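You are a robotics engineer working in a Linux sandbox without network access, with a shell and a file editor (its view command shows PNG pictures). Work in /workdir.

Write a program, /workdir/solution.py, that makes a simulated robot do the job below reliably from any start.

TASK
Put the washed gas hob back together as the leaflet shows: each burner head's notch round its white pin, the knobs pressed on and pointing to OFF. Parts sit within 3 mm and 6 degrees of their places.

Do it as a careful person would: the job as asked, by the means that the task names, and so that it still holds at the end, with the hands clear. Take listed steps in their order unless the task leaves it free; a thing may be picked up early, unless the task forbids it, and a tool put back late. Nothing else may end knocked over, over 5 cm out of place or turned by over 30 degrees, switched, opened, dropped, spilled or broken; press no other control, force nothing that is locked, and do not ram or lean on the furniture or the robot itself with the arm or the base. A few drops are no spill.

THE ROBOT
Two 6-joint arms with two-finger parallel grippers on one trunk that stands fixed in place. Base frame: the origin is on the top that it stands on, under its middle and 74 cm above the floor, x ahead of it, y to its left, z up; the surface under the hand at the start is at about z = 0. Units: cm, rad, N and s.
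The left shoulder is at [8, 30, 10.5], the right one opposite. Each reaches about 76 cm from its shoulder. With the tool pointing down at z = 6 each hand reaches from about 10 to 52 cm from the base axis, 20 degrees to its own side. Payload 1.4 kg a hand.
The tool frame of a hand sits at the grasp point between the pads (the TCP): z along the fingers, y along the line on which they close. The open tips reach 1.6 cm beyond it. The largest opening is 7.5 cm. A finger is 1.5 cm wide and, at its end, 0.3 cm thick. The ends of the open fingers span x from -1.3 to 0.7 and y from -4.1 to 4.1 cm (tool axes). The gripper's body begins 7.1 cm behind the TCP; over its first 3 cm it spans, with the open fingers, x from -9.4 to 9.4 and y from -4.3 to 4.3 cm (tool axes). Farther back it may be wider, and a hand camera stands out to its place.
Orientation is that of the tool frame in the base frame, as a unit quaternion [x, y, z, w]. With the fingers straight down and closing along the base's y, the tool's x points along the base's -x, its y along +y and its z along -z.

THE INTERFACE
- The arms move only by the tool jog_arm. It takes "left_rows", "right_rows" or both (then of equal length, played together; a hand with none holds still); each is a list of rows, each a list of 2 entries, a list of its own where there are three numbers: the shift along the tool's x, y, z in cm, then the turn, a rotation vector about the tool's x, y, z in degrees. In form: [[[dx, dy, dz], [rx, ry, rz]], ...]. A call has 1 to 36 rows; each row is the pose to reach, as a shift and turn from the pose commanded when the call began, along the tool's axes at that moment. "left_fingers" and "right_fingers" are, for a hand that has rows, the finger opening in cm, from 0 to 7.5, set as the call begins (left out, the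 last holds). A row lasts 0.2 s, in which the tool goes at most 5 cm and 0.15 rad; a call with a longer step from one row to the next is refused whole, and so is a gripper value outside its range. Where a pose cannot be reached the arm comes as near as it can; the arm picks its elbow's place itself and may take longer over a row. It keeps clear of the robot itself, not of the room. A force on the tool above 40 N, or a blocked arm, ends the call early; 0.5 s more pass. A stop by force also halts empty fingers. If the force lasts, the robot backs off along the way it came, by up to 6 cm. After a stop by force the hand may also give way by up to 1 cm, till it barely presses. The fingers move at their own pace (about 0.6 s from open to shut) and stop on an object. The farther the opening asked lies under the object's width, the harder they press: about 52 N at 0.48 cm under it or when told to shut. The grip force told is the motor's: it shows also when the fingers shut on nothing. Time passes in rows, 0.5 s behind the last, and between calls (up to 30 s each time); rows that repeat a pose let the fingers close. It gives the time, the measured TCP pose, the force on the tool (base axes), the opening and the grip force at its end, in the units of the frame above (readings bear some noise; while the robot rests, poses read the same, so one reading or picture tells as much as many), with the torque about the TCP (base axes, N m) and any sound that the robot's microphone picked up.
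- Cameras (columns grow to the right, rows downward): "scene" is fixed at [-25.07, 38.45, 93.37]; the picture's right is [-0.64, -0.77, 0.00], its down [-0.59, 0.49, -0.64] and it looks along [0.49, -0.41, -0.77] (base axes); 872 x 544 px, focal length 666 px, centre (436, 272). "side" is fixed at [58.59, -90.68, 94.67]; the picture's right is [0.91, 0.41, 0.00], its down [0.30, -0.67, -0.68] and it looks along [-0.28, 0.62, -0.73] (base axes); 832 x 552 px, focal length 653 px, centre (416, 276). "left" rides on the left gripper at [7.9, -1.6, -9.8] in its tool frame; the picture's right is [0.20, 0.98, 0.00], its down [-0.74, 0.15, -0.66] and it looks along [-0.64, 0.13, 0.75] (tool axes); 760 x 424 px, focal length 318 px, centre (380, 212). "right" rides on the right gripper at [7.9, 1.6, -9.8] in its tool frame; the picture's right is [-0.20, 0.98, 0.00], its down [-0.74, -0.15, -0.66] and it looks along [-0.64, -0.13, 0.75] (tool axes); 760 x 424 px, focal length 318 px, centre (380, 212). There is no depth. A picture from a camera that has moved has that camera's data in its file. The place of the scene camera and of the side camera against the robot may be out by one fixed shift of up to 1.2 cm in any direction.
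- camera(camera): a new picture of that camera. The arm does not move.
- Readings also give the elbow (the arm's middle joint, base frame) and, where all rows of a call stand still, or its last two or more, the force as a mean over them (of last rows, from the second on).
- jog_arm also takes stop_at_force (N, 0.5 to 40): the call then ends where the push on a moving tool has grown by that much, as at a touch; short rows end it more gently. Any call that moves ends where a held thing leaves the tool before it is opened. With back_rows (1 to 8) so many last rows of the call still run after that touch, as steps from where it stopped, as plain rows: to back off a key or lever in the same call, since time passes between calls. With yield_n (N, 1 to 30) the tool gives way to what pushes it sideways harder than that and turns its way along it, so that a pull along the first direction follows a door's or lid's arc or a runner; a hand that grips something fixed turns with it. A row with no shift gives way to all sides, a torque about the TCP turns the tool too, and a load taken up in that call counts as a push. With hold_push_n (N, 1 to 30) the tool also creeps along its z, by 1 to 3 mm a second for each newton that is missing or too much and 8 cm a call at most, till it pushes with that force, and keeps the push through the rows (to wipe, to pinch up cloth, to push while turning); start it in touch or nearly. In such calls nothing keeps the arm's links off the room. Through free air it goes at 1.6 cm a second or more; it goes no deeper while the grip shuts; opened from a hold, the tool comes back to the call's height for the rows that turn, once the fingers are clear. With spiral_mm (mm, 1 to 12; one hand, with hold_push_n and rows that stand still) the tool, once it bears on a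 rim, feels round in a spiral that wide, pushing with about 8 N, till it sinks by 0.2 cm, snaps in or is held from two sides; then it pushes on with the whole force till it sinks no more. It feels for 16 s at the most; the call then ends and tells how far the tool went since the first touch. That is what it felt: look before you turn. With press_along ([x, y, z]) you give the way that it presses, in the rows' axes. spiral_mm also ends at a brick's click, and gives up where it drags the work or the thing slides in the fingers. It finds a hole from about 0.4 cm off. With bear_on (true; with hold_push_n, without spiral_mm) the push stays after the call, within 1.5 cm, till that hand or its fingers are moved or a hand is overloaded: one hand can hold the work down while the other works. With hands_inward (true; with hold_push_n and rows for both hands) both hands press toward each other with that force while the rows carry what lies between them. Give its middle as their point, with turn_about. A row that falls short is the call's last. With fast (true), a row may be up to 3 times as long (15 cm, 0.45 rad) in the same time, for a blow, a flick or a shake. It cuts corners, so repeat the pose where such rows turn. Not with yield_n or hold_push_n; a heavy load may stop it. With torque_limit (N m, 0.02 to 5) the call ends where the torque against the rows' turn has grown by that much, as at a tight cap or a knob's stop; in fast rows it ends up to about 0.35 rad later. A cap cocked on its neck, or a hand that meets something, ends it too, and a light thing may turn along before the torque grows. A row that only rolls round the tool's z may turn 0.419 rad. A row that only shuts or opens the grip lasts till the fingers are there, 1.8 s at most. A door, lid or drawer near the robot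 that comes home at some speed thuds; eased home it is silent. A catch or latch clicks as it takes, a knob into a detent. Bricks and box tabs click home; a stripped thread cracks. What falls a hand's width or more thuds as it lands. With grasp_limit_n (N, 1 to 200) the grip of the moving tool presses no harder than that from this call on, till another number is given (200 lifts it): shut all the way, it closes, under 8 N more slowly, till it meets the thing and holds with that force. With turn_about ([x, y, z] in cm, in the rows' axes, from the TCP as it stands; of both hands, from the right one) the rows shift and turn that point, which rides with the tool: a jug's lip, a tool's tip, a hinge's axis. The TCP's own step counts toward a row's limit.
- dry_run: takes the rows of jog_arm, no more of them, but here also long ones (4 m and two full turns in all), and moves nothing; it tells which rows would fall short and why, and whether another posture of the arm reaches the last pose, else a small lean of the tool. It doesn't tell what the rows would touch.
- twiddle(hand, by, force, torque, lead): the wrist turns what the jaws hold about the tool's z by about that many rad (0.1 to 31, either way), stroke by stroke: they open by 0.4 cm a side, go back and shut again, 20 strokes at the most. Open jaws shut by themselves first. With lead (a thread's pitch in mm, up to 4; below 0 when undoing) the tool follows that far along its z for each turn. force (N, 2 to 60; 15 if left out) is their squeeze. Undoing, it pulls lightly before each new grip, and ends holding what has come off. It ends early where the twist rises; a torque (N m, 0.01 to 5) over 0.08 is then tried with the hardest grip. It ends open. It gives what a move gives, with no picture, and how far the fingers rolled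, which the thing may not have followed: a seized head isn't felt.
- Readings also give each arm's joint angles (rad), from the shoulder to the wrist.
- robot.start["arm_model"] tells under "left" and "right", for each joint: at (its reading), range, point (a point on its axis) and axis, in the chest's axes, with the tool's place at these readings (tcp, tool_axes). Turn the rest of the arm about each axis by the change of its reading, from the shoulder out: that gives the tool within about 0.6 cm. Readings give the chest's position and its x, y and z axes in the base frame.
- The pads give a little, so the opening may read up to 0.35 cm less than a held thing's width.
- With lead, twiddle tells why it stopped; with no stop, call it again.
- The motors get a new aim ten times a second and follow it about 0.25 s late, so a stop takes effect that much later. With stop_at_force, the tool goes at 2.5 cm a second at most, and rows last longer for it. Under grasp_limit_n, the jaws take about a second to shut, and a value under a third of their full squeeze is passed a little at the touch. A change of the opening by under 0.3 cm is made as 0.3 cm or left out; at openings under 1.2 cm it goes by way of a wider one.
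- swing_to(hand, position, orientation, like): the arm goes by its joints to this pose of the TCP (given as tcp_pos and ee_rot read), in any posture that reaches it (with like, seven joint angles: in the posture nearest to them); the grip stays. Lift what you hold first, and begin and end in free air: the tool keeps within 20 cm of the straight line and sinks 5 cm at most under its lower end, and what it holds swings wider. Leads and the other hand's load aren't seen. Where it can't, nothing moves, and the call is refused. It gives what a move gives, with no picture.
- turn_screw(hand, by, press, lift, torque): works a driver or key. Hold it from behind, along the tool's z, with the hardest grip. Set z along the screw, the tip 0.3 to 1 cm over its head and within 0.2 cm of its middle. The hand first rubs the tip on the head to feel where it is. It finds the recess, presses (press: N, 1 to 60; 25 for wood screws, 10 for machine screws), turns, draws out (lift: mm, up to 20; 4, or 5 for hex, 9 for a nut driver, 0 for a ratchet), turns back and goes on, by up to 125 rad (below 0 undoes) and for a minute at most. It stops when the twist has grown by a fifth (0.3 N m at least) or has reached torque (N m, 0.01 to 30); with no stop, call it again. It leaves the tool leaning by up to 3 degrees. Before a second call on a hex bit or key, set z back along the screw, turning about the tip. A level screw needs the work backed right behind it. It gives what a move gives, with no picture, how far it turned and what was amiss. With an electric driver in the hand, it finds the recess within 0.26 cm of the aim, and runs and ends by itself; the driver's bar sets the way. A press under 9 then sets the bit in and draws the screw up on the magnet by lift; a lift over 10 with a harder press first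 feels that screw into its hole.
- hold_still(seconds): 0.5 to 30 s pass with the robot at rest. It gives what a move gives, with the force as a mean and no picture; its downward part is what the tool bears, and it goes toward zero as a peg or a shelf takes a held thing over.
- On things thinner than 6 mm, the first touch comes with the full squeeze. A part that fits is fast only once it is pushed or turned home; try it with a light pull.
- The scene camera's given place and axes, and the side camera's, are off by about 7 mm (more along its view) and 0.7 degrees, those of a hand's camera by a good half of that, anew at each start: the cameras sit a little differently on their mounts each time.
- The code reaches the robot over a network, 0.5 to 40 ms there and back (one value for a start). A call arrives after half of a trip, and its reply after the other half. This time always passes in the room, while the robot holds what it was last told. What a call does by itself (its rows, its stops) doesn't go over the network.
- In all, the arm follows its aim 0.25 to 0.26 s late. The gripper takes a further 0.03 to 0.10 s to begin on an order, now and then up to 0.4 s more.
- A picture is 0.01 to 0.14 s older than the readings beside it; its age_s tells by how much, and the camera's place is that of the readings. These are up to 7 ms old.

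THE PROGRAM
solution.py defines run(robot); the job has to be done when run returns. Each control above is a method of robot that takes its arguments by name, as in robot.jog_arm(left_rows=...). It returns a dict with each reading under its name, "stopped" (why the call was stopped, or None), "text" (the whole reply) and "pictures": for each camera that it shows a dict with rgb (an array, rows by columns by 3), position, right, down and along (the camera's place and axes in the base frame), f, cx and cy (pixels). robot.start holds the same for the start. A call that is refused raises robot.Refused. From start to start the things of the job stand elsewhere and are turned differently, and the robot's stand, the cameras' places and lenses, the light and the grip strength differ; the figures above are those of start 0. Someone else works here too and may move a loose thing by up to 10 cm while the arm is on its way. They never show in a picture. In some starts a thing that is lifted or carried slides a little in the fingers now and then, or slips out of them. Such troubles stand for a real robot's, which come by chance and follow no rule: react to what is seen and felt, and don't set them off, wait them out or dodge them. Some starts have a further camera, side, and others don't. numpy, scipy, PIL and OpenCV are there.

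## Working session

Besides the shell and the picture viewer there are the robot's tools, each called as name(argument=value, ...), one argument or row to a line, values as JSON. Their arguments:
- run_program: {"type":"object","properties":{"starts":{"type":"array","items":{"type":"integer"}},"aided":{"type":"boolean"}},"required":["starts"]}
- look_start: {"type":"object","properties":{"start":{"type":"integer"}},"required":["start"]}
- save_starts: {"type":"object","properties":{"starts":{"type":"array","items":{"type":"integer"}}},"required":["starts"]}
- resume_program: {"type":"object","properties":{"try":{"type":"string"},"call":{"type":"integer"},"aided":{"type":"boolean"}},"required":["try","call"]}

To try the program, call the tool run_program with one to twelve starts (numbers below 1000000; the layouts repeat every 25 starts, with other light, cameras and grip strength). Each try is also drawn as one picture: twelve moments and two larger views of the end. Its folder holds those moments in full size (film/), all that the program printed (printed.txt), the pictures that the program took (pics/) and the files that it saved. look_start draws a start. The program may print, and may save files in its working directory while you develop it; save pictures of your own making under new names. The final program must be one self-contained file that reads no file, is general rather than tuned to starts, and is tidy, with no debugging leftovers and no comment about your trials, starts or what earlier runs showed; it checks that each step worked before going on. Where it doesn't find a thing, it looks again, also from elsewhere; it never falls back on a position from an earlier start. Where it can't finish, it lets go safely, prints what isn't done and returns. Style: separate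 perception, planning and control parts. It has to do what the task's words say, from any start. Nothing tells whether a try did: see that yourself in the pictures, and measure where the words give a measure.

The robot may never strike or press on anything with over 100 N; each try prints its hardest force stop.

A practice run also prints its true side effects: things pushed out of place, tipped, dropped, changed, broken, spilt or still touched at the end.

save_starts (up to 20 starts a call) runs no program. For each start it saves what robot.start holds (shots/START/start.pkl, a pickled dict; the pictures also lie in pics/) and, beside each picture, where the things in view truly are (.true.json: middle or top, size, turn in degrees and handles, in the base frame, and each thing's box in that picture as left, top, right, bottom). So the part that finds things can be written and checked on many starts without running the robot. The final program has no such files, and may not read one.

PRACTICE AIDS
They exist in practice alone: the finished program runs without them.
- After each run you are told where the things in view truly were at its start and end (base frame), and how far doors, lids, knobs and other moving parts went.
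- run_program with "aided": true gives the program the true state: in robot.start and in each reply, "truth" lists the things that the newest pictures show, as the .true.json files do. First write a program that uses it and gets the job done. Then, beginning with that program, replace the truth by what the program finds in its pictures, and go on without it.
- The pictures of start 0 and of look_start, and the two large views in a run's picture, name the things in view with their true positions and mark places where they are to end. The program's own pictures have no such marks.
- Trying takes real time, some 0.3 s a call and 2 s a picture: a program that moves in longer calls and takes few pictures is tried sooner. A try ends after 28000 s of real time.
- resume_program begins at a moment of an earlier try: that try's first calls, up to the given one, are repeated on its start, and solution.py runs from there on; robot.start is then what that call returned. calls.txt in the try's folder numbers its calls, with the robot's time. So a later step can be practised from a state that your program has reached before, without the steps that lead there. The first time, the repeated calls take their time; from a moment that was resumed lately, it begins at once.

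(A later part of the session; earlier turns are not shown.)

```bash
cd /workdir/dev; cat p7_plan.py
```

```text
# ======================================================================================
# Planning: clearances, paths, grasps and places to look from
# ======================================================================================

TALLEST = 6.3


def finger_spheres(opening):
    """Spheres (x, y, z, radius) in the tool's frame that outline both fingers."""
    levels, rows = np.array(FINGER_LEVELS[::-1]), []
    for z in (FINGER_TIP - 0.13, 0.2, -1.4, -3.3, -5.3):
        back, front, outer = (np.interp(z, levels[:, 0], levels[:, k]) for k in (1, 2, 4))
        rows += [(x, sign * (opening / 2 + outer - 0.13), z, 0.13)
                 for x in np.linspace(back + 0.13, front - 0.13, 3) for sign in (1, -1)]
    return np.array(rows)


def load_spheres(kind, held):
    """Spheres in the tool's frame that outline a held part."""
    a = np.linspace(0, 2 * np.pi, 16, endpoint=False)
    low = {"head": HEAD_BOTTOM, "cap": CAP_BOTTOM}.get(kind.family, 0)
    rings = ((kind.radius, low), (kind.radius, kind.height), (kind.radius / 2, 0))
    points = np.concatenate([np.c_[r * np.cos(a), r * np.sin(a), 0 * a + z] for r, z in rings])
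    return np.c_[apply(held, points), np.zeros(len(points))]


class Planner:
    """Plans for one arm among obstacles, each a shape with its pose."""

    PALM_SPHERES = np.array([(x, y, -9.4, 3.0) for x in (-7, -2) for y in (-3.5, 0, 3.5)]
                            + [(8.5, 1.2, -10.8, 3.1), (8.5, -1.2, -10.8, 3.1), (4, 0, -13, 2.4)])
    MARGIN = 2.0

    def __init__(self, arm, obstacles, opening=7.5, load=None):
        self.arm, self.obstacles, self.opening = arm, obstacles, opening
        self.load = np.zeros((0, 4)) if load is None else load_spheres(*load)
        self.spheres = np.r_[finger_spheres(opening), self.PALM_SPHERES, self.load]

    def distance(self, points):
        """From each point to the nearest obstacle or the table."""
        return np.min([points[..., 2]] + [shape.distance(T, points) for shape, T in self.obstacles], axis=0)

    def clearances(self, q):
        """How far the arm and its load stay from the obstacles, from the table and from the robot itself."""
        links, radii = link_spheres(self.arm.links(q))
        points = np.concatenate([carried(self.arm.tool(q), self.spheres), links], -2)
        radii = np.r_[self.spheres[:, 3], radii]
        return ((self.distance(points) - radii).min(-1), (points[..., 2] - radii).min(-1),
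                self.arm.leeway(q, self.opening, self.load))

    def rate(self, T, least=0.12):
        """What it costs to hold the tool at these poses: more the tighter it gets, and inf if it can't be done."""
        q, stretch = self.arm.solve(T)
        room = self.arm.room(q)
        able = (stretch > 0.7) & (room > 0.06)
        cost = np.full(able.shape, np.inf)
        if able.any():
            clear, height, own = self.clearances(q[able])
            clear = np.where(clear < height - 1e-6, clear, np.maximum(clear, 3))
            soft = 2 * np.exp(-clear / 0.6) + 6 * np.exp(-own / 0.8) + 2 * np.exp(-room[able] / 0.1)
            soft += 3 * np.exp(-stretch[able] / 2.5) + 0.05 * np.square(q[able][:, 4:]).sum(1)
            cost[able] = np.where((clear > least) & (height > 0.05) & (own > 0), soft, np.inf)
        return cost

    def _vias(self, start, goal):
        """Postures to pass through, each with what it costs: raised ones, and dearer ones strewn round both ends."""
        vias = []
        for like, out, up in itertools.product((start, goal, (start + goal) / 2), range(12, 37, 6), range(21, 38, 4)):
            shoulder, elbow, stretch = self.arm.bend(out, up)
            pitch = like[1:4].sum() - shoulder - elbow
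            kept = min(pitch, self.arm.high[3] - 0.1)
            if stretch > 2:
                vias.append([like[0], shoulder, elbow, kept, *like[4:], 0.02 * up + 2 * (pitch - kept)])
        strewn = np.random.default_rng(0).normal((0, -0.15, -0.1, 0, 0, 0), (0.15, 0.2, 0.2, 0.25, 0.2, 0.3), (40, 6))
        vias = np.r_[vias, np.c_[np.r_[start + strewn, goal + strewn], np.ones(80)]]
        vias = vias[(self.arm.room(vias[:, :6]) > 0.05) & (vias[:, 2] > -1.1)]
        return vias[:, :6], vias[:, 6]

    def path(self, start, goal):
        """Postures to pass through in straight joint moves, or None. It keeps low, yet above whatever may lie about."""
        ends = np.array([start, goal])
        tips, (clear, height, own) = self.arm.tool(ends)[:, :3, 3], self.clearances(ends)

        def allowed(q):
            offsets = self.arm.tool(q)[:, None, :3, 3] - tips
            away, aside = norm(offsets), np.maximum(norm(offsets[..., :2]) - 3, 0)
            needs = (np.minimum(self.MARGIN, (clear - 0.2 + 0.15 * away).min(1)),
                     np.minimum(TALLEST + 1, (height - 0.5 + 0.35 * aside).min(1)),
                     np.minimum(1.2, (own - 0.3 + 0.1 * away).min(1)))
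            return np.all(np.greater_equal(self.clearances(q), needs), axis=0)

        @functools.cache
        def free(i, j):
            return allowed(np.linspace(nodes[i], nodes[j], int(np.abs(nodes[j] - nodes[i]).max() / 0.035) + 2)).all()

        vias, tolls = self._vias(start, goal)
        usable = allowed(vias)
        nodes = np.r_[ends, vias[usable]]
        costs = norm((nodes[:, None] - nodes) * (1, 1, 1, 0.4, 0.3, 0.2)) + np.r_[0.1, 0.1, tolls[usable]]
        for _ in range(600):
            route, before = [1], dijkstra(costs, indices=0, return_predecessors=True)[1]
            if before[1] < 0:
                break
            while route[0]:
                route.insert(0, before[route[0]])
            blocked = [leg for leg in zip(route, route[1:]) if not free(*leg)]
            if not blocked:
                return nodes[route[1:]]
            costs[tuple(zip(*blocked))] = np.inf
        return None

    def lookouts(self):
        """Postures from which the hand's camera overlooks the table."""
        grid = itertools.product(range(-135, 136, 15), (17, 23, 30, 37, 45), (12, 17, 24), (-15, 0, 15, 30), range(-90, 91, 45))
        azimuth, out, z, lean, aside = np.array(list(grid), float).T
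        at = self.arm.base + np.c_[out * np.cos(rad(azimuth)), out * np.sin(rad(azimuth)), z]
        q, stretch = self.arm.solve(poses(at, tool_axes(rad(azimuth + aside), rad(lean))))
        q = q[(stretch > 3) & (self.arm.room(q) > 0.12)]
        clear, height, own = self.clearances(q)
        return q[(clear > 3.5) & (height > TALLEST + 3) & (own > 2)]


def prospect(cameras, points):
    """How well each of these hand camera poses shows each point, from 0 to 1, fingers allowed for."""
    sight = points - cameras[:, None, :3, 3]
    right, down, along = np.moveaxis(sight @ cameras[:, :3, :3], -1, 0)
    framed = (np.abs(right) < along) & (down > -0.58 * along) & (down < 0.55 * along)
    framed &= (down < 0.03 * along) | (np.abs(right) > 0.6 * along)
    return framed * np.clip((-sight[..., 2] / norm(sight) - 0.35) / 0.3, 0, 1) * np.minimum(1, 30 / norm(sight))


class Hold:
    """A way to hold a part: the tool's pose in the part's frame, and what speaks against it.

    The fingers shut across `heading` on the upright line through `at`, and reach down to the height `tip`.
    """

    def __init__(self, at, heading, lean, tip, width, opening, cost, seats=True):
        axes = tool_axes(heading, rad(lean))
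        corners = np.array([(x, 0, FINGER_TIP) for x in FINGER_LEVELS[0][1:3]]) @ axes.T
        contact = axes @ (0.07 + 0.35 * np.clip(lean / 20, -1, 1), 0, FINGER_TIP)
        self.tool = pose((at[0] - contact[0], at[1] - contact[1], tip - corners[:, 2].min()), axes)
        self.width, self.opening, self.cost = width, opening, cost + ((lean - 5) / 28) ** 2
        self.seating_cost = (max(0, lean - 25) / 10) ** 2 if seats else np.inf


def holds(kind):
    """All ways to hold a kind of part. The dearer ones open less, or take it higher, for where there is little room."""
    leans, family, R = range(-30, 41, 5), kind.family, kind.radius
    if family == "ring":
        return [Hold((0, side * (R - 0.12)), 0, lean, 0.55, 0.24, 2.2, 0) for side in (1, -1) for lean in leans]
    if family == "cap":
        return [Hold((0, 0), 0, lean, 0.62, 2 * R, min(7.5, 2 * R + gap), cost)
                for gap, cost in ((2, 0), (0.9, 1.5)) for lean in leans]
    if family == "head":
        return [Hold((0, 0), rad(180 + aside + back), lean, tip, 2 * R, min(7.5, 2 * R + gap),
                     cost + (aside / 70) ** 2 + back / 180)
                for gap, tip, cost in ((2, 1.35, 0), (0.9, 1.75, 2)) for aside in range(-56, 57, 8) for back in (0, 180)
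                for lean in leans]
    if family == "knob":
        ways = ((0, 1.7, 3.1, 0), (0, 2.0, 2.1, 1.5), (0.7, 2.0, 2.1, 3), (-0.7, 2.0, 2.1, 3))
        return ([Hold((along, 0), heading, lean, tip, 1.1, opening, cost)
                 for along, tip, opening, cost in ways for heading in (0, np.pi) for lean in leans]
                + [Hold((0, 0), rad(heading), lean, 0.4, 3.45, 5.2, 3, False) for heading in range(0, 360, 15) for lean in leans])
    return [Hold((out, 0), rad(back + askew), lean, 4.9, 0.73, 2.8, (out - 3.2) / 2 + abs(askew) / 4 + (back == 0) / 4)
            for out in (3.2, 5.2) for back in (0, 180) for askew in (0, -12, 12, -24, 24) for lean in range(-25, 61, 5)]


def symmetries(kind):
    """The turns about its axis that leave a part as it is."""
    return poses(np.zeros(3), turns(2, np.arange(0, 2 * np.pi - 1e-6, kind.period or rad(10))))


HOLDS = {kind: holds(kind) for kind in KINDS}


def rate_holds(arm, obstacles, kind, T, rise, chosen=None):
    """For each hold of a part at T: the least cost of it there and `rise` above, and the part's pose that gives it."""
    options, frames = HOLDS[kind], T @ symmetries(kind)
    chosen = np.ones(len(options), bool) if chosen is None else chosen
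    costs = np.full((len(options), len(frames)), np.inf)
    for opening in {hold.opening for hold in options}:
        rows = np.flatnonzero(chosen & [hold.opening == opening for hold in options])
        if len(rows):
            planner = Planner(arm, obstacles, opening)
            tools = frames @ np.array([options[i].tool for i in rows])[:, None]
            raised = poses(tools[..., :3, 3] + rise * T[:3, 2], tools[..., :3, :3])
            costs[rows] = planner.rate(tools) + planner.rate(raised)
    return costs.min(1), frames[costs.argmin(1)]



class Seat:
    """A part's place on the hob."""

    # For each family: the heights it is carried to and lined up at, that of the rim it has to pass, the one under
    # which it is in, and the degrees it is canted by on the way in (below 0 if it goes round the rim, not into it).
    ENTRIES = {"ring": (4.4, 1.1, 0.44, 0.25, -3), "head": (2.8, 1.7, 1.17, 0.3, 6), "cap": (2.4, 1.15, 0.66, 0.42, 6),
               "support": (6.3, 2.4, 1.73, 0.5, -2.5), "knob": (2.8, 1.5, 1.0, 0.45, 0)}

    def __init__(self, name, kind, at, z=0.0, yaw=0.0):
        self.name, self.kind, self.pose = name, kind, flat(*at, z, rad(yaw))
        self.high, self.low, self.rim, self.entered, self.cant = self.ENTRIES[kind.family]

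    def fits(self, off):
        """Whether a part that is off its place by this pose sits right. All but a support are centred by their seat."""
        return (norm(off[:2, 3]) < (0.22 if self.kind is SUPPORT else 0.3) and -0.35 < off[2, 3] < 0.22
                and tilt_of(off) < rad(2.4 if self.kind.radius > 5 else 4.5) and abs(yaw_of(off)) < rad(4))

    def settled(self, off):
        """Where in its seat a part most likely lies that is seen to be off it by this pose."""
        return flat(*off[:2, 3] * (0.8 if self.kind is SUPPORT else 0.3), 0, yaw_of(off))

    def way_in(self, heading):
        """Poses, from the seat, that work a part in though it is a few millimetres off.

        It comes down canted and to one side, so that its lower edge dips past the rim. It is drawn across till
        that edge meets the wall, which centres it, and is then righted.
        """
        along = turn((0, 0, heading))[:, 0]
        stages = ((-0.3, self.low, 1), (-0.3, self.rim - 0.1, 1), (0.55, self.rim - 0.3, 1), (0.3, 0.1, 0.3), (0, -0.15, 0))
        return np.array([pose(aside * along + z * UP, turn(np.cross(UP, along) * rad(self.cant) * share))
                         for aside, z, share in stages])


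STEPS = [[Seat(f"the {size} burner's spill ring", RING, at) for size, at in BURNERS.items()],
         *([Seat(f"the {size} burner head", HEADS[size], at, CUP_TOP - HEAD_BOTTOM, 180)] for size, at in BURNERS.items()),
         *([Seat(f"the {size} burner cap", CAPS[size], at, 3.07)] for size, at in BURNERS.items()),
         [Seat(f"the {size} burner's pan support", SUPPORT, at, yaw=45) for size, at in BURNERS.items()],
         [Seat(f"the {side} knob", KNOB, at, 0.27) for side, at in zip(("left", "right"), SPINDLES)]]
PICK_RISE = 4.0


def parked(hand):
    """The posture in which an arm waits, drawn in and turned outwards."""
    return np.array([rad(40) * np.sign(hand.nominal.base[1]), -0.7, 0.62, 1.35, 0, 0])


def obstacles(scene, hand, without=None):
    """What a hand has to keep clear of while the other arm waits."""
    waiting = [(scene.arm(other).body(parked(other)), np.eye(4)) for other in scene.hands.values() if other is not hand]
    return scene.things(without) + waiting + [(LEAFLET, scene.hob.pose), (WALL, scene.hob.pose), (MAST, np.eye(4))]


def planner_for(scene, hand, opening=None, without=None):
    load = (hand.load, hand.held) if hand.load else None
    return Planner(scene.arm(hand), obstacles(scene, hand, without), hand.opening if opening is None else opening, load)


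def outlooks(scene, hand):
    """Postures from which a hand overlooks the table, and its camera's poses there."""
    arm = scene.arm(hand)
    postures = Planner(arm, obstacles(scene, hand) + [(BACKDROP, scene.hob.pose)]).lookouts()
    return postures, arm.tool(postures) @ hand.mount


def exposure(scene, camera, part):
    """The share of a part's rim that nothing known hides from a camera."""
    a = np.linspace(0, 2 * np.pi, 12, endpoint=False)
    rays = apply(part.pose, np.c_[np.cos(a), np.sin(a), 0 * a] * part.kind.radius + 0.3 * UP) - camera[:3, 3]
    return np.all([shape.entry(T, camera[:3, 3], rays) > 1 for shape, T in scene.things(part)], axis=0).mean()


def close_looks(scene, part, busy):
    """Hands and postures to look at a part from close by, the best first. `busy` is the hand last in use."""
    grid = itertools.product(rad(range(0, 360, 20)), rad(range(-20, 51, 10)), (0, 3.5, 7, 11, 15), (9, 11.5, 15))
    heading, lean, short, z = np.array(list(grid)).T
    middle, options = part.pose[:3, 3], []
    tools = poses(middle + np.c_[-short * np.cos(heading), -short * np.sin(heading), z], tool_axes(heading, lean))
    for hand in scene.hands.values():
        planner, cameras = planner_for(scene, hand, 7.5), tools @ hand.mount
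        postures, worth = planner.arm.solve(tools)[0], prospect(cameras, middle[None])[:, 0]
        costs = planner.rate(tools, least=1.5) + (hand is not busy) + 0.15 * norm(postures - hand.q)
        costs += np.where(worth > 0.3, 6 * (1 - worth) + 0.3 * norm(cameras[:, :3, 3] - middle), np.inf)
        options += [(costs[i] + 6 * (1 - exposure(scene, cameras[i], part)), hand, postures[i])
                    for i in np.argsort(costs)[:25] if np.isfinite(costs[i])]
    return [option[1:] for option in sorted(options, key=lambda option: option[0])]


class Grasp:
    """A plan to take a part that lies at `origin` with a hold, and to bring it to `goal`."""

    def __init__(self, hand, hold, origin, goal, cost):
        self.hand, self.hold, self.origin, self.goal, self.cost = hand, hold, origin, goal, cost


class Ratings:
    """What all holds of a part cost for a hand, with the part at one place."""

    def __init__(self, scene, hand, part, T, rise, chosen=None):
        self.hand, self.holds = hand, HOLDS[part.kind]
        self.costs, self.frames = rate_holds(scene.arm(hand), obstacles(scene, hand, part), part.kind, T, rise, chosen)
        self.able = np.isfinite(self.costs)

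    @classmethod
    def at_seat(cls, scene, hand, part, seat, chosen=None):
        ratings = cls(scene, hand, part, scene.hob.pose @ seat.pose, seat.high, chosen)
        ratings.costs += [hold.seating_cost for hold in ratings.holds]
        ratings.able = np.isfinite(ratings.costs)
        return ratings

    def best(self, count):
        """Marks the cheapest holds."""
        costs = self.costs + [hold.cost for hold in self.holds]
        return self.able & (costs <= np.sort(costs)[:count][-1])

    def towards(self, there, failed=()):
        """The best grasp from here to there. Tool poses like those that have `failed` cost more."""
        costs = self.costs + there.costs + [hold.cost for hold in self.holds]
        tools = np.array([self.frames, there.frames]) @ np.array([hold.tool for hold in self.holds])
        for hand, T in failed:
            if hand is self.hand:
                costs += 3 * np.exp(-np.square((tools - T)[..., :3, :] * (2, 2, 2, 0.3)).sum((2, 3))).sum(0)
        i = costs.argmin()
        return Grasp(self.hand, self.holds[i], self.frames[i], there.frames[i], costs[i])


def plan_direct(scene, part, seats, busy, failed):
    """The best grasp that brings a part straight to one of the seats, and that seat."""
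    options = []
    for hand in scene.hands.values():
        here = Ratings(scene, hand, part, part.pose, PICK_RISE)
        for seat in seats:
            options.append((here.towards(Ratings.at_seat(scene, hand, part, seat, here.able), failed), seat))
    return min(options, key=lambda option: option[0].cost + 0.4 * (option[0].hand is not busy))


def free_spots(scene, kind, hands, near, without=None):
    """Bare spots on the table that these hands reach at ease, the best first."""
    spots = np.array(list(itertools.product(np.arange(14, 50, 3.0), np.arange(-60, 61, 3.0), [0.5])))
    room = np.min([shape.distance(T, spots) for shape, T in obstacles(scene, hands[0], without)], axis=0) - kind.radius
    strain = np.mean([np.square((norm(spots - hand.nominal.base) - 31) / 7) for hand in hands], axis=0)
    rank = np.where(room > 2.5, strain + 6 / np.maximum(room, 1) + norm(spots - near) / 30, np.inf)
    while np.isfinite(rank.min()):
        spot, bare = spots[rank.argmin()], scene.is_bare(spots[rank.argmin()], kind.radius + 1.5)
        rank[norm(spots - spot) < (7 if bare else 1)] = np.inf
        if bare:
            yield spot


def plan_relays(scene, part, seat, failed):
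    """Grasps that bring a part to a spot on the table from which it can go to its seat, each with the cost of both."""
    kind, hands = part.kind, list(scene.hands.values())
    takes = [Ratings(scene, hand, part, part.pose, PICK_RISE) for hand in hands]
    sets = [Ratings.at_seat(scene, hand, part, seat) for hand in hands]
    first, last = (min(ratings, key=lambda each: each.costs.min()) for ratings in (takes, sets))
    for spot in itertools.islice(free_spots(scene, kind, [first.hand, last.hand], part.pose[:3, 3], part), 8):
        options = []
        for yaw in np.arange(0, kind.period or 1e-3, rad(30)):
            T = flat(*spot[:2], 0, yaw)
            there = first.towards(Ratings(scene, first.hand, part, T, PICK_RISE, first.best(60)), failed)
            onward = Ratings(scene, last.hand, part, T, PICK_RISE, last.best(60)).towards(last)
            options.append((there, there.cost + onward.cost))
        grasp, cost = min(options, key=lambda option: option[1])
        if np.isfinite(cost):
            yield grasp, cost


def like(kind, T, planned):
    """The pose T of a part, turned by a symmetry of the part to be as near as can be to the planned one."""
    extra = yaw_of(inv(planned) @ T)
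    return T @ flat(0, 0, 0, (wrap(extra, kind.period) if kind.period else 0) - extra)
```

```bash
cd /workdir/dev; cat p8_control.py dbg.py
```

```text
# ======================================================================================
# Control: one arm with soft joints
# ======================================================================================


class Mishap(Exception):
    """Something went otherwise than planned; the step can be tried again."""


class Hand:
    """Drives one arm by its joints.

    The joints are springs: to bear a load or to press, they are sent beyond the posture that they are to keep.
    Friction makes them stop some millimetres short. In fine moves the command therefore swings by DITHER, which
    keeps the joints loose and hardly moves the fingers. What they then still miss by is learned as their bias.
    """

    DITHER = np.array([13, -30, 24, -17, -12, 18]) / 1000
    STEP, TURN, FADE = 4.5, 0.145, 14

    def __init__(self, robot, side):
        self.robot, self.side, self.nominal = robot, side, Arm(robot.start, side)
        self.heard = ""
        self.note(robot.start)
        self.told_mount = inv(self.nominal.tool(self.q)) @ View(robot.start["pictures"][side]).told
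        self.mount, self.bias = self.told_mount, np.zeros(6)
        self.posture, self.aim = None, None
        self.load, self.held, self.hold = None, None, None

    def note(self, reply):
        """Takes the readings. The tool's place is given more finely than the joints, so it refines them."""
        self.q = self.nominal.joints(reply[self.side + "_joint angles"])
        self.refine(pose(reply[self.side + "_tcp_pos"], self.nominal.tool(self.q)[:3, :3]))
        self.opening = reply[self.side + "_gripper_width"]
        self.heard += str(reply.get("heard", ""))
        return reply

    def refine(self, tool):
        q = self.nominal.solve(tool)[0]
        if np.abs(q - self.q).max() < 0.03:
            self.q = q

    def picture(self):
        picture = self.robot.camera(camera=self.side)["pictures"][self.side]
        self.refine(View(picture).told @ inv(self.told_mount))
        return picture

    def aims(self, postures, push=0.0):
        """The commands that keep the joints at these postures while the load is borne, or pushed down on its seat."""
        aims = postures + self.bias
        if self.load:
            aims = aims + self.nominal.effort(postures, self.held[:3, 3], self.load.weight - push)
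        return np.clip(aims, self.nominal.low + 0.004, self.nominal.high - 0.004)

    def commanded(self):
        """The posture that the arm was last sent to. After a stop, it is sent to the one that it has."""
        if self.aim is None:
            self.posture, self.aim = self.q, self.aims(self.q)
            T = self.nominal.tool(self.aim)
            with contextlib.suppress(self.robot.Refused):
                self.note(self.robot.swing_to(hand=self.side, position=T[:3, 3].tolist(),
                                              orientation=Rotation.from_matrix(T[:3, :3]).as_quat().tolist(),
                                              like=self.nominal.reading(self.aim).tolist()))
        return self.posture

    def _strides(self, postures):
        """How many rows each step between the postures takes at full speed."""
        T = self.nominal.tool(postures)
        turned = Rotation.from_matrix(np.swapaxes(T[:-1, :3, :3], 1, 2) @ T[1:, :3, :3]).magnitude()
        return np.maximum(norm(np.diff(T[:, :3, 3], axis=0)) / self.STEP, turned / self.TURN) + 1e-9

    def _rows(self, aims):
        """The aims as rows. Their turns go on past a half turn rather than jump."""
        rows, turned = [], np.zeros(3)
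        for T in inv(self.nominal.tool(self.aim)) @ self.nominal.tool(aims):
            short = turn_vector(T)
            turned = min(short, short - 2 * np.pi * unit(short), key=lambda way: norm(way - turned))
            rows.append([T[:3, 3].tolist(), np.degrees(turned).tolist()])
        return {self.side + "_rows": rows}

    def play(self, postures, fingers=None, push=0.0):
        """Plays one row for each posture, or more where a step is too long for one."""
        self.commanded()
        aims = np.r_[[self.aim], self.aims(postures, push)]
        strides = self._strides(aims)
        aims = np.concatenate([np.linspace(a, b, int(n) + 2)[1:] for a, b, n in zip(aims, aims[1:], strides)])
        orders = {} if fingers is None else {self.side + "_fingers": float(fingers)}
        for chunk in np.array_split(aims, -(-len(aims) // (36 if strides.sum() < 20 else 21))):
            try:
                reply = self.note(self.robot.jog_arm(**self._rows(chunk), **orders))
                stopped = reply["stopped"] or "out of reach" in reply["text"] and "it fell short"
            except self.robot.Refused as refusal:
                stopped = refusal
            if stopped:
                self.aim = None
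                raise Mishap(f"the {self.side} arm was stopped ({stopped})")
            self.aim, orders = chunk[-1], {}
        self.posture = postures[-1]

    def follow(self, postures, speed=0.92, fingers=None):
        """Moves through the postures in straight joint moves, easing in and out."""
        legs = zip([self.commanded(), *postures], postures)
        fine = np.concatenate([np.linspace(a, b, int(np.abs(b - a).max() / 0.02) + 2) for a, b in legs])
        way = np.r_[0, np.cumsum(self._strides(fine))] / speed
        count = int(np.ceil(way[-1])) + (2 if way[-1] > 0.7 else 0)
        steps = np.minimum(1, np.minimum(np.arange(count) + 1, count - np.arange(count)) / 3 + 0.17)
        marks = np.cumsum(steps) / steps.sum() * way[-1]
        self.play(np.stack([np.interp(marks, way, column) for column in fine.T], 1), fingers)

    def allows(self, postures):
        """Asks the robot whether it would let the arm take these postures, one after the other."""
        try:
            return "fall short" not in self.robot.dry_run(**self._rows(self.aims(postures)))["text"]
        except self.robot.Refused:
            return True

    def can_follow(self, postures):
        legs = zip([self.commanded(), *postures], postures)
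        return self.allows(np.concatenate([np.linspace(a, b, 1 + 24 // len(postures))[1:] for a, b in legs]))

    def line(self, arm, goals, step):
        """Postures that take the tool from goal to goal in straight lines."""
        tools = []
        for T, goal in zip([arm.tool(self.commanded()), *goals], goals):
            way = twist(inv(T) @ goal)
            count = int(max(norm(way[:3]) / step, norm(way[3:]) / 0.04)) + 1
            tools += [T @ from_twist(way * (k + 1) / count) for k in range(count)]
        postures, stretch = arm.solve(np.array(tools))
        if stretch.min() < 0.05 or arm.room(postures).min() < -0.01:
            raise Mishap(f"the {self.side} arm can't reach there")
        return postures

    def shake(self, postures, push=0.0):
        """Plays the postures with as much dither as there is room for. It fades out at the last of them."""
        self.commanded()
        index = np.minimum(np.arange(len(postures) + self.FADE), len(postures) - 1)
        swing = np.r_[0.6, np.ones(len(postures) - 1), np.linspace(1, 0, self.FADE)] * (-1) ** np.arange(len(index))
        samples = postures[np.linspace(0, len(postures) - 1, 6).astype(int), None]
        for dither in np.outer((1, 0.6, 0.3), self.DITHER):
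            if self.allows((samples + [dither, -dither]).reshape(-1, 6)):
                break
        self.play(postures[index] + swing[:, None] * dither, push=np.broadcast_to(push, len(postures))[index])

    def glide(self, arm, *goals):
        """Moves the tool slowly and exactly through goals in free air."""
        postures = self.line(arm, goals, 0.35)
        self.shake(postures)
        self.bias = np.clip(self.bias + 0.6 * (postures[-1] - self.q), -0.025, 0.025)

    def bear_down(self, arm, goals, touch):
        """Takes the load through goals. Under the height `touch` it pushes lightly, and at the end it lets its weight rest."""
        postures = self.line(arm, goals, 0.14)
        heights = (arm.tool(postures) @ self.held)[:, 2, 3]
        push = 1.3 * np.clip((touch + 0.3 - heights) / 0.4, 0, 1)
        rest = np.linspace(1.3, self.load.weight + 1, 3 + int(self.load.weight))
        self.shake(np.r_[postures, [postures[-1]] * len(rest)], np.r_[push, rest])

    def press(self, force):
        """Pushes the load straight down with this force, or pulls it up, and eases off again. Returns what was heard."""
        push, self.heard = force * np.r_[np.linspace(0.1, 1, 10), [1] * 4, np.linspace(0.9, 0, 8)], ""
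        self.play(np.array([self.commanded()] * len(push)), push=push)
        return self.heard

    def is_holding(self):
        return self.opening > 0.4 * self.hold.width

    def grip(self, opening):
        self.play(np.array([self.commanded()] * 2), opening)
import pickle,time,traceback,resource
np.set_printoptions(suppress=True,linewidth=220,precision=2)
CAP=1500
class Rec:
    def __init__(s,robot): s.r=robot; s.start=robot.start; s.Refused=robot.Refused; s.log=[]; s.t=0; s.truth=None; s.npic=0
    def __getattr__(s,n):
        f=getattr(s.r,n)
        def g(**k):
            if s.t>CAP: raise RuntimeError('cap')
            try: r=f(**k)
            except s.Refused as e:
                say('REFUSED',n,e); s.log.append((n,k,str(e))); raise
            s.t=r.get('t',s.t); s.truth=r.get('truth',s.truth); s.npic+=n=='camera'
            if n=='jog_arm' and 'out of reach' in r['text']: say('SHORT',r['text'].split('can: ')[1].split('\n')[0])
            if r.get('stopped'): say('STOPPED',n,r['stopped'])
            for l in r['text'].split('\n'):
                if 'sound' in l or 'heard' in l or 'click' in l or 'thud' in l: say('SOUND',l)
            s.log.append((n,k,{a:({c:{x:y for x,y in p.items() if x!='rgb'} for c,p in b.items()} if a=='pictures' else b) for a,b in r.items()})); return r
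        return g
_T0=time.time(); _R=None; _F=open('trace.txt','w'); _SNAP=[]
def say(*a):
    print('[%d c%d p%d t%.0f]'%(time.time()-_T0,len(_R.log),_R.npic,_R.t),*a,file=_F,flush=True)
def fmt(v): return '(%.2f %.2f %.2f | %.1f %.1f %.1f)'%(*v[:3],*np.degrees(v[3:]))
def hook(owner,name,before=None,after=None):
    f=getattr(owner,name) if owner else globals()[name]
    def g(*a,**k):
        if before: before(*a,**k)
        try: r=f(*a,**k)
        except Mishap as e:
            if not hasattr(e,'told'): e.told=1; say('MISHAP in',name,e)
            raise
        if after: after(r,*a,**k)
        return r
    setattr(owner,name,g) if owner else globals().__setitem__(name,g)
def parts(sc): return ' '.join('%s%s(%.0f,%.0f)%.2f'%(p.kind.name[0],p.kind.family[:2]+'*'*p.astray,*p.pose[:2,3],p.merit) for p in sc.loose)
def sg(s): return s and 'sc %.2f n %d sur %.1f dbt %.2f'%(s.score,s.fit.count,s.surprise,s.doubt)
hook(Job,'prepare',after=lambda r,j: say('hob',fmt(twist(j.scene.hob.pose))))
hook(Job,'comb',after=lambda r,j,v: say('comb',v.owner,parts(j.scene)))
hook(Job,'serve',lambda j,s: say('=== serve',s[0].name,'rss',resource.getrusage(0).ru_maxrss//1024,'cpu %.0f'%time.process_time()))
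hook(Job,'move')
hook(Job,'reach',after=lambda r,j,h,p,*a: r or say('NO PATH',h.side,p))
hook(Job,'recover',lambda j,h: say('RECOVER',h.side,h.load and h.load.name,'w',h.opening,'at',j.scene.arm(h).tool(h.q)[:3,3]))
hook(Hand,'press',lambda h,f: say('  press',f,np.round(h.nominal.effort(h.q,h.held[:3,3],-f),2)))
hook(Job,'inspect',after=lambda r,j,h,s,p: say('  inspect',r is not None and fmt(twist(inv(p)@r))))
hook(Job,'locate'); hook(Job,'free_hand'); hook(Job,'let_go',lambda j,h: say('LET GO')); hook(Job,'rise'); hook(Hand,'play')
hook(Job,'engage',after=lambda r,j,h: say('engage',h.side,np.degrees(j.scene.estimate.of(h.side)[:6]),j.scene.estimate.of(h.side)[6:]))
hook(Job,'watch',after=lambda r,j,h,p: say('  watch',p.kind.name,sg(r),fmt(twist(r.pose)),'in tool',fmt(twist(h.mount@r.seen))[:20]))
hook(Job,'pick',lambda j,g,p: say('pick',g.hand.side,'cost %.1f'%g.cost,'lean %.0f'%np.degrees(np.pi-tilt_of(g.hold.tool)),'at',g.hold.tool[:3,3],'open',g.hold.opening),
     lambda r,j,g,p: say('  held vs plan',fmt(twist(g.hold.tool@g.hand.held)),'width',g.hand.opening))
hook(Job,'gauge',after=lambda r,j,h,p: say('  gauge',fmt(r[1]),'lag',(h.nominal.tool(h.q)-h.nominal.tool(h.posture))[:3,3],'w',h.opening))
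hook(Hand,'bear_down',lambda h,a,g,t: say('  bear down',len(g)))
hook(Job,'insert',lambda j,h,s: say('insert',s.name))
hook(Job,'put_down',lambda j,h,s: say('put down',len(s),s[:1,:2,3]))
hook(Job,'confirm',after=lambda r,j,h,s,p: say('CONFIRMED',s.name,fmt(twist(inv(p)@j.scene.placed[-1][1]))))
hook(None,'measure',after=lambda r,v,k,e,*a: say('    measure',sg(r),fmt(twist(inv(e)@r.seen))))
hook(Scene,'sight_hob',after=lambda r,*a: say('    hob',sg(r)))
def state(j):
    sc=j.scene; things=([sc.hob] if sc.hob else [])+sc.loose
    own=[o if isinstance(o,str) else next((i for i,t in enumerate(things) if t is o),-1) for o in sc.estimate.owners]
    return dict(mean=sc.estimate.mean.copy(),cov=sc.estimate.covariance.astype(np.float64),owners=own,
        things=[{**{k:v for k,v in vars(t).items() if k not in('estimate','kind','shape')},'kind':t.kind.name} for t in things],
        hands={s:dict(q=h.q,mount=h.mount,opening=h.opening,load=h.load and h.load.name,held=h.held,posture=h.posture,aim=h.aim,bias=h.bias.copy(),hold=h.hold and dict(vars(h.hold))) for s,h in sc.hands.items()},
        lost=(j.lost and j.lost.name,j.lost_at),open=[s.name for s in j.open_seats],busy=j.busy and j.busy.side)
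def snap(r,j,name):
    sc=j.scene
    _SNAP.append(dict(state=state(j),pic=_R.npic,call=len(_R.log),name=name,truth=_R.truth,camera=sc.camera(r),hob=sc.hob and sc.hob.pose,
        placed=[(next(k.name for k in KINDS if k.shape is s),T) for s,T in sc.placed],
        hand=name in sc.hands and dict(q=r.q,mount=r.mount,opening=r.opening,load=sc.hands[name].load and sc.hands[name].load.name,held=sc.hands[name].held,errors=sc.estimate.of(name))))
hook(Job,'look',after=snap)
_run=run
def run(robot):
    global _R
    _R=Rec(robot)
    try: _run(_R)
    except Exception: say(traceback.format_exc()); print('EXC',traceback.format_exc()[-300:])
    finally: say('end','rss',resource.getrusage(0).ru_maxrss//1024,'cpu %.0f'%time.process_time()); pickle.dump((_R.log,_SNAP),open('log.pkl','wb'))
def print(*a,file=None,**k):
    _F.write(' '.join(map(str,a))+'\n') if file else _F.write('[0 c0 p0 t0] PRINT '+' '.join(map(str,a))+'\n'); _F.flush()
```

```bash
cd /workdir/dev; cat p9_job.py
```

```text
# ======================================================================================
# The job
# ======================================================================================


class Job:
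    """Finds the hob, then fetches and seats the parts in the leaflet's order."""

    SETBACKS = 20
    SURE = 0.66

    def __init__(self, robot):
        self.robot, self.scene = robot, Scene()
        for side in ("left", "right"):
            self.scene.add_hand(Hand(robot, side))
        self.hands = list(self.scene.hands.values())
        self.fixed = [name for name in robot.start["pictures"] if name not in self.scene.hands]
        self.open_seats = [seat for step in STEPS for seat in step]
        self.busy, self.acquainted, self.failed, self.taken_from = None, [], [], None
        self.ground, self.covered, self.lost, self.lost_at = None, None, None, None

    # ---- Looking and moving

    def look(self, name):
        hand = self.scene.hands.get(name)
        return self.scene.view(name, hand.picture() if hand else self.robot.camera(camera=name)["pictures"][name])

    def reach(self, hand, posture, fingers=None):
        """Takes an arm to a posture, round all that is in the way. False if there is no such way."""
        planner = planner_for(self.scene, hand, max(hand.opening, fingers or 0))
        path = planner.path(hand.commanded(), posture)
        if path is None or not hand.can_follow(path):
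            return False
        hand.bias /= 2
        hand.follow(path, 0.65 if hand.load else 0.92, fingers)
        return True

    def move(self, hand, posture, fingers=None):
        if not self.reach(hand, posture, fingers):
            raise Mishap(f"the {hand.side} arm finds no free way")

    def rise(self, hand, height):
        """Lifts the tool straight up, by less if the arm doesn't reach so high."""
        arm = self.scene.arm(hand)
        for share in (1, 0.7, 0.4):
            goal = shifted(arm.tool(hand.q), share * height * UP)
            q, stretch = arm.solve(goal)
            if stretch > 0.1 and arm.room(q) > 0:
                return hand.follow(hand.line(arm, [goal], 1.5), 0.35)

    def park(self, hand):
        if norm(hand.q - parked(hand)) > 0.1:
            self.move(hand, parked(hand))

    def engage(self, hand):
        """Makes a hand the one in use. The first time, it learns its arm's errors from looks at the hob."""
        for other in self.hands:
            if other is not hand:
                self.park(other)
        self.busy = hand
        if hand not in self.acquainted:
            self.acquainted.append(hand)
            postures, cameras = outlooks(self.scene, hand)
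            corners = [(x, y, 0) for x in np.linspace(-11, 11, 4) for y in np.linspace(-17, 17, 5)]
            worth = prospect(cameras, apply(self.scene.hob.pose, corners)).mean(1)
            for roll in (-0.8, 0.8, 0):
                if self.reach(hand, postures[np.argmax(worth - 0.3 * np.abs(postures[:, 5] - roll))], 7.5):
                    self.scene.sight_hob(self.look(hand.side))

    # ---- Finding things

    def prepare(self):
        """Draws the arms in, finds how the hands' cameras sit, and finds the hob and the parts."""
        for hand in self.hands:
            hand.follow([np.r_[hand.q[0], parked(hand)[1:]]])
            views = []
            for opening in (3.0, 7.5):
                hand.grip(opening)
                views.append(self.look(hand.side))
            mount = fit_mount(views)
            hand.mount = hand.mount if mount is None else mount
        for azimuth in (0, 40, -40):
            for hand in self.hands if azimuth else ():
                hand.follow([np.r_[rad(azimuth), parked(hand)[1:]]])
            for name in self.fixed + list(self.scene.hands):
                if not self.scene.hob:
                    self.scene.find_hob(self.look(name))
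            if self.scene.hob:
                break
        else:
            raise Mishap("the hob is nowhere to be seen")
        grid = np.array(list(itertools.product(np.arange(-39, 33, 3.0), np.arange(-63, 64, 3.0), [1 - HOB_TOP])))
        on_hob = np.all(np.abs(grid[:, :2]) < HOB_HALF, axis=1)
        self.ground = apply(self.scene.hob.pose, grid + np.outer(on_hob, HOB_TOP * UP))
        self.ground = self.ground[on_hob | self.scene.on_table(self.ground)]
        self.covered = 1.0 * (self.ground[:, 2] > HOB_TOP)
        self.overview()
        self.survey(self.missing, 8)

    def missing(self):
        """The kinds of which fewer parts have been found than are still needed."""
        return [kind for kind in KINDS
                if len(self.scene.parts(kind, self.SURE)) < sum(seat.kind is kind for seat in self.open_seats)]

    def comb(self, view):
        """Searches a view for the parts that are missing, and notes how much of the table it shows."""
        scene = self.scene
        scene.sight_hob(view)
        scene.search(view, self.missing())
        if self.lost in self.missing():
            scene.search_astray(view, self.lost, self.lost_at)
        scene.keep(view)
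        points = apply(inv(scene.camera(view)), self.ground)
        shown = view.in_sight(points, scene.hiding(view)) * np.minimum(1, view.f / norm(points) / 10.5)
        self.covered = np.maximum(self.covered, shown)

    def overview(self):
        for hand in self.hands:
            self.park(hand)
        for name in self.fixed:
            self.comb(self.look(name))

    def survey(self, needed, looks):
        """Looks over the table with the hands' cameras for as long as `needed`, first where least has been seen."""
        if not needed():
            return
        near, spread = (self.scene.hob.pose[:3, 3], 50) if self.lost is None else (self.lost_at, 16)
        weights = 0.03 + np.exp(-np.square(norm(self.ground - near) / spread))
        options = {hand: outlooks(self.scene, hand) for hand in self.hands}
        worth = {hand: prospect(cameras, self.ground) for hand, (_, cameras) in options.items()}
        for _ in range(looks):
            gains = {hand: np.maximum(worth[hand] - self.covered, 0) @ weights * (1.5 if hand is self.busy else 1)
                     for hand in self.hands}
            hand = max(gains, key=lambda each: gains[each].max())
            postures, best = options[hand][0], gains[hand].argmax()
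            worth[hand][norm(postures - postures[best]) < 0.5] = 0
            self.engage(hand)
            if self.reach(hand, postures[best], 7.5):
                self.comb(self.look(hand.side))
            if not needed():
                return

    def lose(self, kind, at):
        """A part isn't where it was: the table and the hob round there have to be looked over again."""
        self.lost, self.lost_at = kind, at * (1, 1, 0)
        self.covered[norm(self.ground - self.lost_at) < 25] = 0

    def watch(self, hand, part):
        """Takes a close look at a part."""
        view = self.look(hand.side)
        sighting = self.scene.sight_part(view, part)
        if sighting is None:
            self.lose(part.kind, part.pose[:3, 3])
            self.scene.dismiss(part)
            self.comb(view)
            raise Mishap(f"the {part.kind.name} isn't where it was")
        return sighting

    def locate(self, kind):
        """A part of this kind whose place and turn are known from close by."""
        scene = self.scene
        if self.lost is kind:
            self.survey(lambda: kind in self.missing(), 5)
        if not scene.parts(kind, self.SURE):
            self.covered[:] = 0
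            self.overview()
            self.survey(lambda: not scene.parts(kind, self.SURE), 10)
        if not scene.parts(kind):
            raise Mishap(f"no {kind.name} is to be seen")
        part = scene.parts(kind)[0]
        for hand, posture in () if part.examined else close_looks(scene, part, self.busy)[:30:5]:
            self.engage(hand)
            if self.reach(hand, posture, 7.5):
                self.watch(hand, part)
            if part.examined:
                break
        if not part.examined:
            scene.dismiss(part)
            raise Mishap(f"what looked like a {kind.name} is out of reach")
        return part

    # ---- Handling parts

    def pick(self, grasp, part):
        """Takes up a part, looking before each move."""
        scene, hand, hold = self.scene, grasp.hand, grasp.hold
        self.engage(hand)
        self.failed.append((hand, grasp.origin @ hold.tool))
        self.move(hand, scene.arm(hand).solve(grasp.origin @ pose(PICK_RISE * UP) @ hold.tool)[0], hold.opening)
        for level in (1.8 if hold.opening - hold.width < 1.5 else 0, 0, 0, 0):
            at = like(part.kind, self.watch(hand, part).pose, grasp.origin)
            moved = twist(inv(grasp.origin) @ at)
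            if norm(moved[:3]) > 2 or norm(moved[3:]) > rad(15):
                self.failed.pop()
                raise Mishap(f"the {part.kind.name} has moved")
            arm, goal = scene.arm(hand), at @ hold.tool
            off = (arm.tool(hand.q) - goal)[:3, 3] @ at[:3, :3]
            if norm(off) < 0.2:
                break
            hand.glide(arm, *(shifted(goal, height * at[:3, 2]) for height in (max(off[2], level), level)))
        hand.grip(0)
        if not max(0.12, hold.width - 0.6) < hand.opening < hold.width + 0.45:
            hand.grip(hold.opening)
            raise Mishap(f"the fingers didn't shut on the {part.kind.name}")
        scene.remove(part)
        self.taken_from = flat(*at[:2, 3], 0, yaw_of(at))
        hand.load, hand.held, hand.hold = part.kind, inv(arm.tool(hand.q)) @ at, hold
        self.rise(hand, PICK_RISE)
        self.check_load(hand, self.look(hand.side))

    def check_load(self, hand, view):
        """Sees how the part sits in the fingers now."""
        held = self.scene.sight_load(view) if hand.is_holding() else None
        if held is None:
            raise Mishap(f"the {hand.load.name} isn't seen in the fingers")
        hand.held = held

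    def gauge(self, hand, place):
        """Looks at the hob and the held part. Gives the tool's pose that has the part at `place`, and how far off it is."""
        view = self.look(hand.side)
        sighting = self.scene.sight_hob(view)
        self.check_load(hand, view)
        if sighting is None:
            raise Mishap("the hob doesn't show well")
        return sighting.pose @ place @ inv(hand.held), twist(inv(sighting.seen @ place) @ inv(hand.mount) @ hand.held)

    def bring(self, hand, frames, rise):
        """Carries the held part to above that one of these poses which suits the hand best, and returns it."""
        tools = frames @ inv(hand.held)
        raised = poses(tools[:, :3, 3] + rise * UP, tools[:, :3, :3])
        planner = Planner(self.scene.arm(hand), obstacles(self.scene, hand), hand.opening + 1)
        costs = planner.rate(tools, -0.2) + planner.rate(raised, -0.2)
        for i in np.argsort(costs)[:9]:
            if np.isfinite(costs[i]) and self.reach(hand, planner.arm.solve(raised[i])[0]):
                return frames[i]
        raise Mishap(f"the {hand.load.name} can't be put there as it is held")

    def line_up(self, hand, place, level, within):
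        """Brings the held part to `level` over its place on the hob. Returns the tool's pose that will seat it."""
        for count in range(5):
            goal, off = self.gauge(hand, place)
            if norm(off[:2]) < within + 0.03 * count and off[2] < level + 0.4 and norm(off[3:]) < rad(2):
                break
            hand.glide(self.scene.arm(hand), shifted(goal, max(off[2], level) * UP), shifted(goal, level * UP))
        return goal

    def insert(self, hand, seat):
        """Works the held part into its seat and sees that it went in. If not, it tries from another side."""
        scene, tried = self.scene, np.zeros(8)
        place = inv(scene.hob.pose) @ self.bring(hand, scene.hob.pose @ seat.pose @ symmetries(seat.kind), seat.high)
        for attempt in range(4):
            straight = not seat.cant and attempt < 2
            goal = self.line_up(hand, place, seat.low, 0.1 if straight else 0.17)
            ways = goal @ hand.held @ np.array([seat.way_in(a) for a in rad(range(0, 360, 45))]) @ inv(hand.held)
            costs = Planner(scene.arm(hand), obstacles(scene, hand), hand.opening).rate(ways[:, 1], -0.5) + tried
            tried += np.roll([2, 1, 0, 0, 0, 0, 0, 1], costs.argmin())
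            way = ways[costs.argmin()]
            if straight or np.isinf(costs.min()):
                way = [shifted(goal, seat.low * UP), way[-1]]
            hand.bear_down(scene.arm(hand), way, (goal @ hand.held)[2, 3] + seat.rim)
            off = self.gauge(hand, place)[1]
            if off[2] < seat.entered and seat.fits(from_twist(off * (1, 1, 0, 0, 0, 1))):
                return place
            self.rise(hand, seat.low - off[2])
        raise Mishap(f"{seat.name} doesn't go in")

    def press_home(self, hand, seat, place):
        """Presses a knob on, harder each time, till it snaps home and stays there under a light pull."""
        for force in (19, 25, 31):
            if "snap" in hand.press(force) or force > 30:
                if "pop" not in hand.press(-4) and self.gauge(hand, place)[1][2] < 0.2:
                    return
        raise Mishap(f"{seat.name} doesn't go home")

    def release(self, hand):
        """Lets go of a part that rests on something, and rises clear of it."""
        kind, hand.load, hand.bias = hand.load, None, np.zeros(6)
        hand.shake(hand.q[None])
        hand.grip(hand.hold.opening)
        self.rise(hand, PICK_RISE)
        return kind

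    def put_down(self, hand, frames):
        """Sets the held part on the table, at one of these poses."""
        spot = self.bring(hand, frames, PICK_RISE)
        self.check_load(hand, self.look(hand.side))
        hand.bear_down(self.scene.arm(hand), [shifted(spot, -0.2 * UP) @ inv(hand.held)], spot[2, 3])
        self.scene.add(self.release(hand), spot)

    def inspect(self, hand, seat, place):
        """Where on the hob the part lies that is to be at `place`; None if this look doesn't tell."""
        scene, view = self.scene, self.look(hand.side)
        hob = scene.sight_hob(view, [(seat.kind.shape, inv(scene.camera(view)) @ scene.hob.pose @ place)])
        if hob is None:
            return None
        snug, free = (measure(view, seat.kind, hob.seen @ place, across, angle, scene.hiding(view))
                      for across, angle in ((0.08, rad(1.2)), (0.4, rad(6))))
        sighting = snug if snug.score > free.score - 0.06 else free
        return inv(hob.seen) @ sighting.seen if sighting.score > 0.4 else None

    def confirm(self, hand, seat, place):
        """Sees whether the part that was let go sits right. If it doesn't, it counts as loose again."""
        scene = self.scene
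        found = self.inspect(hand, seat, place)
        if found is None or not seat.fits(inv(place) @ found):
            part = scene.add(seat.kind, scene.hob.pose @ (place if found is None else found), astray=True)
            posture = next((posture for each, posture in close_looks(scene, part, hand) if each is hand), None)
            if posture is not None and self.reach(hand, posture, 7.5):
                scene.remove(part)
                found = self.inspect(hand, seat, place)
                part = scene.add(seat.kind, scene.hob.pose @ (place if found is None else found), astray=True)
            if found is None or not seat.fits(inv(place) @ found):
                raise Mishap(f"{seat.name} doesn't sit right")
            scene.remove(part)
        scene.placed.append((seat.kind.shape, place @ seat.settled(inv(place) @ found)))
        self.open_seats.remove(seat)
        self.failed.clear()
        self.lost = self.lost if self.lost in self.missing() else None

    def serve(self, seats):
        """Brings one part a stage nearer to one of these seats."""
        part = self.locate(seats[0].kind)
        grasp, seat = plan_direct(self.scene, part, seats, self.busy, self.failed)
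        for relay, cost in plan_relays(self.scene, part, seat, self.failed) if grasp.cost > 7 else ():
            if cost + 3 < grasp.cost:
                self.pick(relay, part)
                return self.put_down(relay.hand, relay.goal @ symmetries(part.kind))
        if np.isinf(grasp.cost):
            part.examined = False
            raise Mishap(f"there is no way to bring the {part.kind.name} to its place")
        self.pick(grasp, part)
        self.failed.append((grasp.hand, grasp.goal @ grasp.hold.tool))
        place = self.insert(grasp.hand, seat)
        if seat.kind is KNOB:
            self.press_home(grasp.hand, seat, place)
        self.release(grasp.hand)
        self.confirm(grasp.hand, seat, place)

    # ---- When things go wrong

    def recover(self, hand):
        """Lifts the hand clear. What it still holds is laid on the table, and what it has dropped is looked for."""
        scene, tool = self.scene, self.scene.arm(hand).tool(hand.q)
        dropped = hand.load and not hand.is_holding()
        if dropped:
            self.lose(hand.load, (tool @ hand.held)[:3, 3])
            hand.load = None
        if planner_for(scene, hand).clearances(hand.q[None])[0] < 3:
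            self.rise(hand, 6 if hand.load else PICK_RISE)
        if dropped:
            hand.grip(7.5)
            self.comb(self.look(hand.side))
        if hand.load:
            spots = itertools.islice(free_spots(scene, hand.load, [hand], tool[:3, 3]), 10)
            frames = [flat(*spot[:2], 0, rad(yaw)) for spot in spots for yaw in range(0, 360, 20)]
            self.put_down(hand, np.array(frames + [self.taken_from]))

    def let_go(self, hand):
        """Lowers the held part straight down onto whatever is under it, and lets it go."""
        planner = planner_for(self.scene, hand)
        tools = np.array([shifted(planner.arm.tool(hand.q), -depth * UP) for depth in np.arange(0, 40, 0.3)])
        goal = tools[np.argmin(planner.clearances(planner.arm.solve(tools)[0])[0] > 0.3)]
        with contextlib.suppress(Mishap):
            hand.follow(hand.line(planner.arm, [goal], 1.5), 0.3)
        at = (planner.arm.tool(hand.q) @ hand.held)[:3, 3]
        self.lose(self.release(hand), at)

    def work(self):
        """Goes through the leaflet's steps. A step that fails is tried again, in another way if there is one."""
        self.prepare()
        for step in STEPS:
            setbacks = 0
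            while seats := [seat for seat in step if seat in self.open_seats]:
                try:
                    self.serve(seats)
                except Mishap as mishap:
                    setbacks += 1
                    if setbacks > self.SETBACKS:
                        raise
                    print(f"Trying again: {mishap}.")
                    self.free_hand()

    def free_hand(self):
        """Leaves the hand in use empty and clear of things."""
        for remedy in (self.recover, self.recover, self.let_go, self.let_go) if self.busy else ():
            with contextlib.suppress(Mishap):
                if remedy == self.recover or self.busy.load:
                    remedy(self.busy)
                return

    def finish(self):
        """Draws both arms back, and says what isn't done."""
        self.free_hand()
        for hand in self.hands if self.scene.hob else ():
            with contextlib.suppress(Mishap):
                self.park(hand)
        for seat in self.open_seats:
            print(f"Not done: {seat.name} isn't in its place.")


def run(robot):
    job = Job(robot)
    try:
        job.work()
    except Mishap as mishap:
        print(f"Giving up: {mishap}.")
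    job.finish()
```

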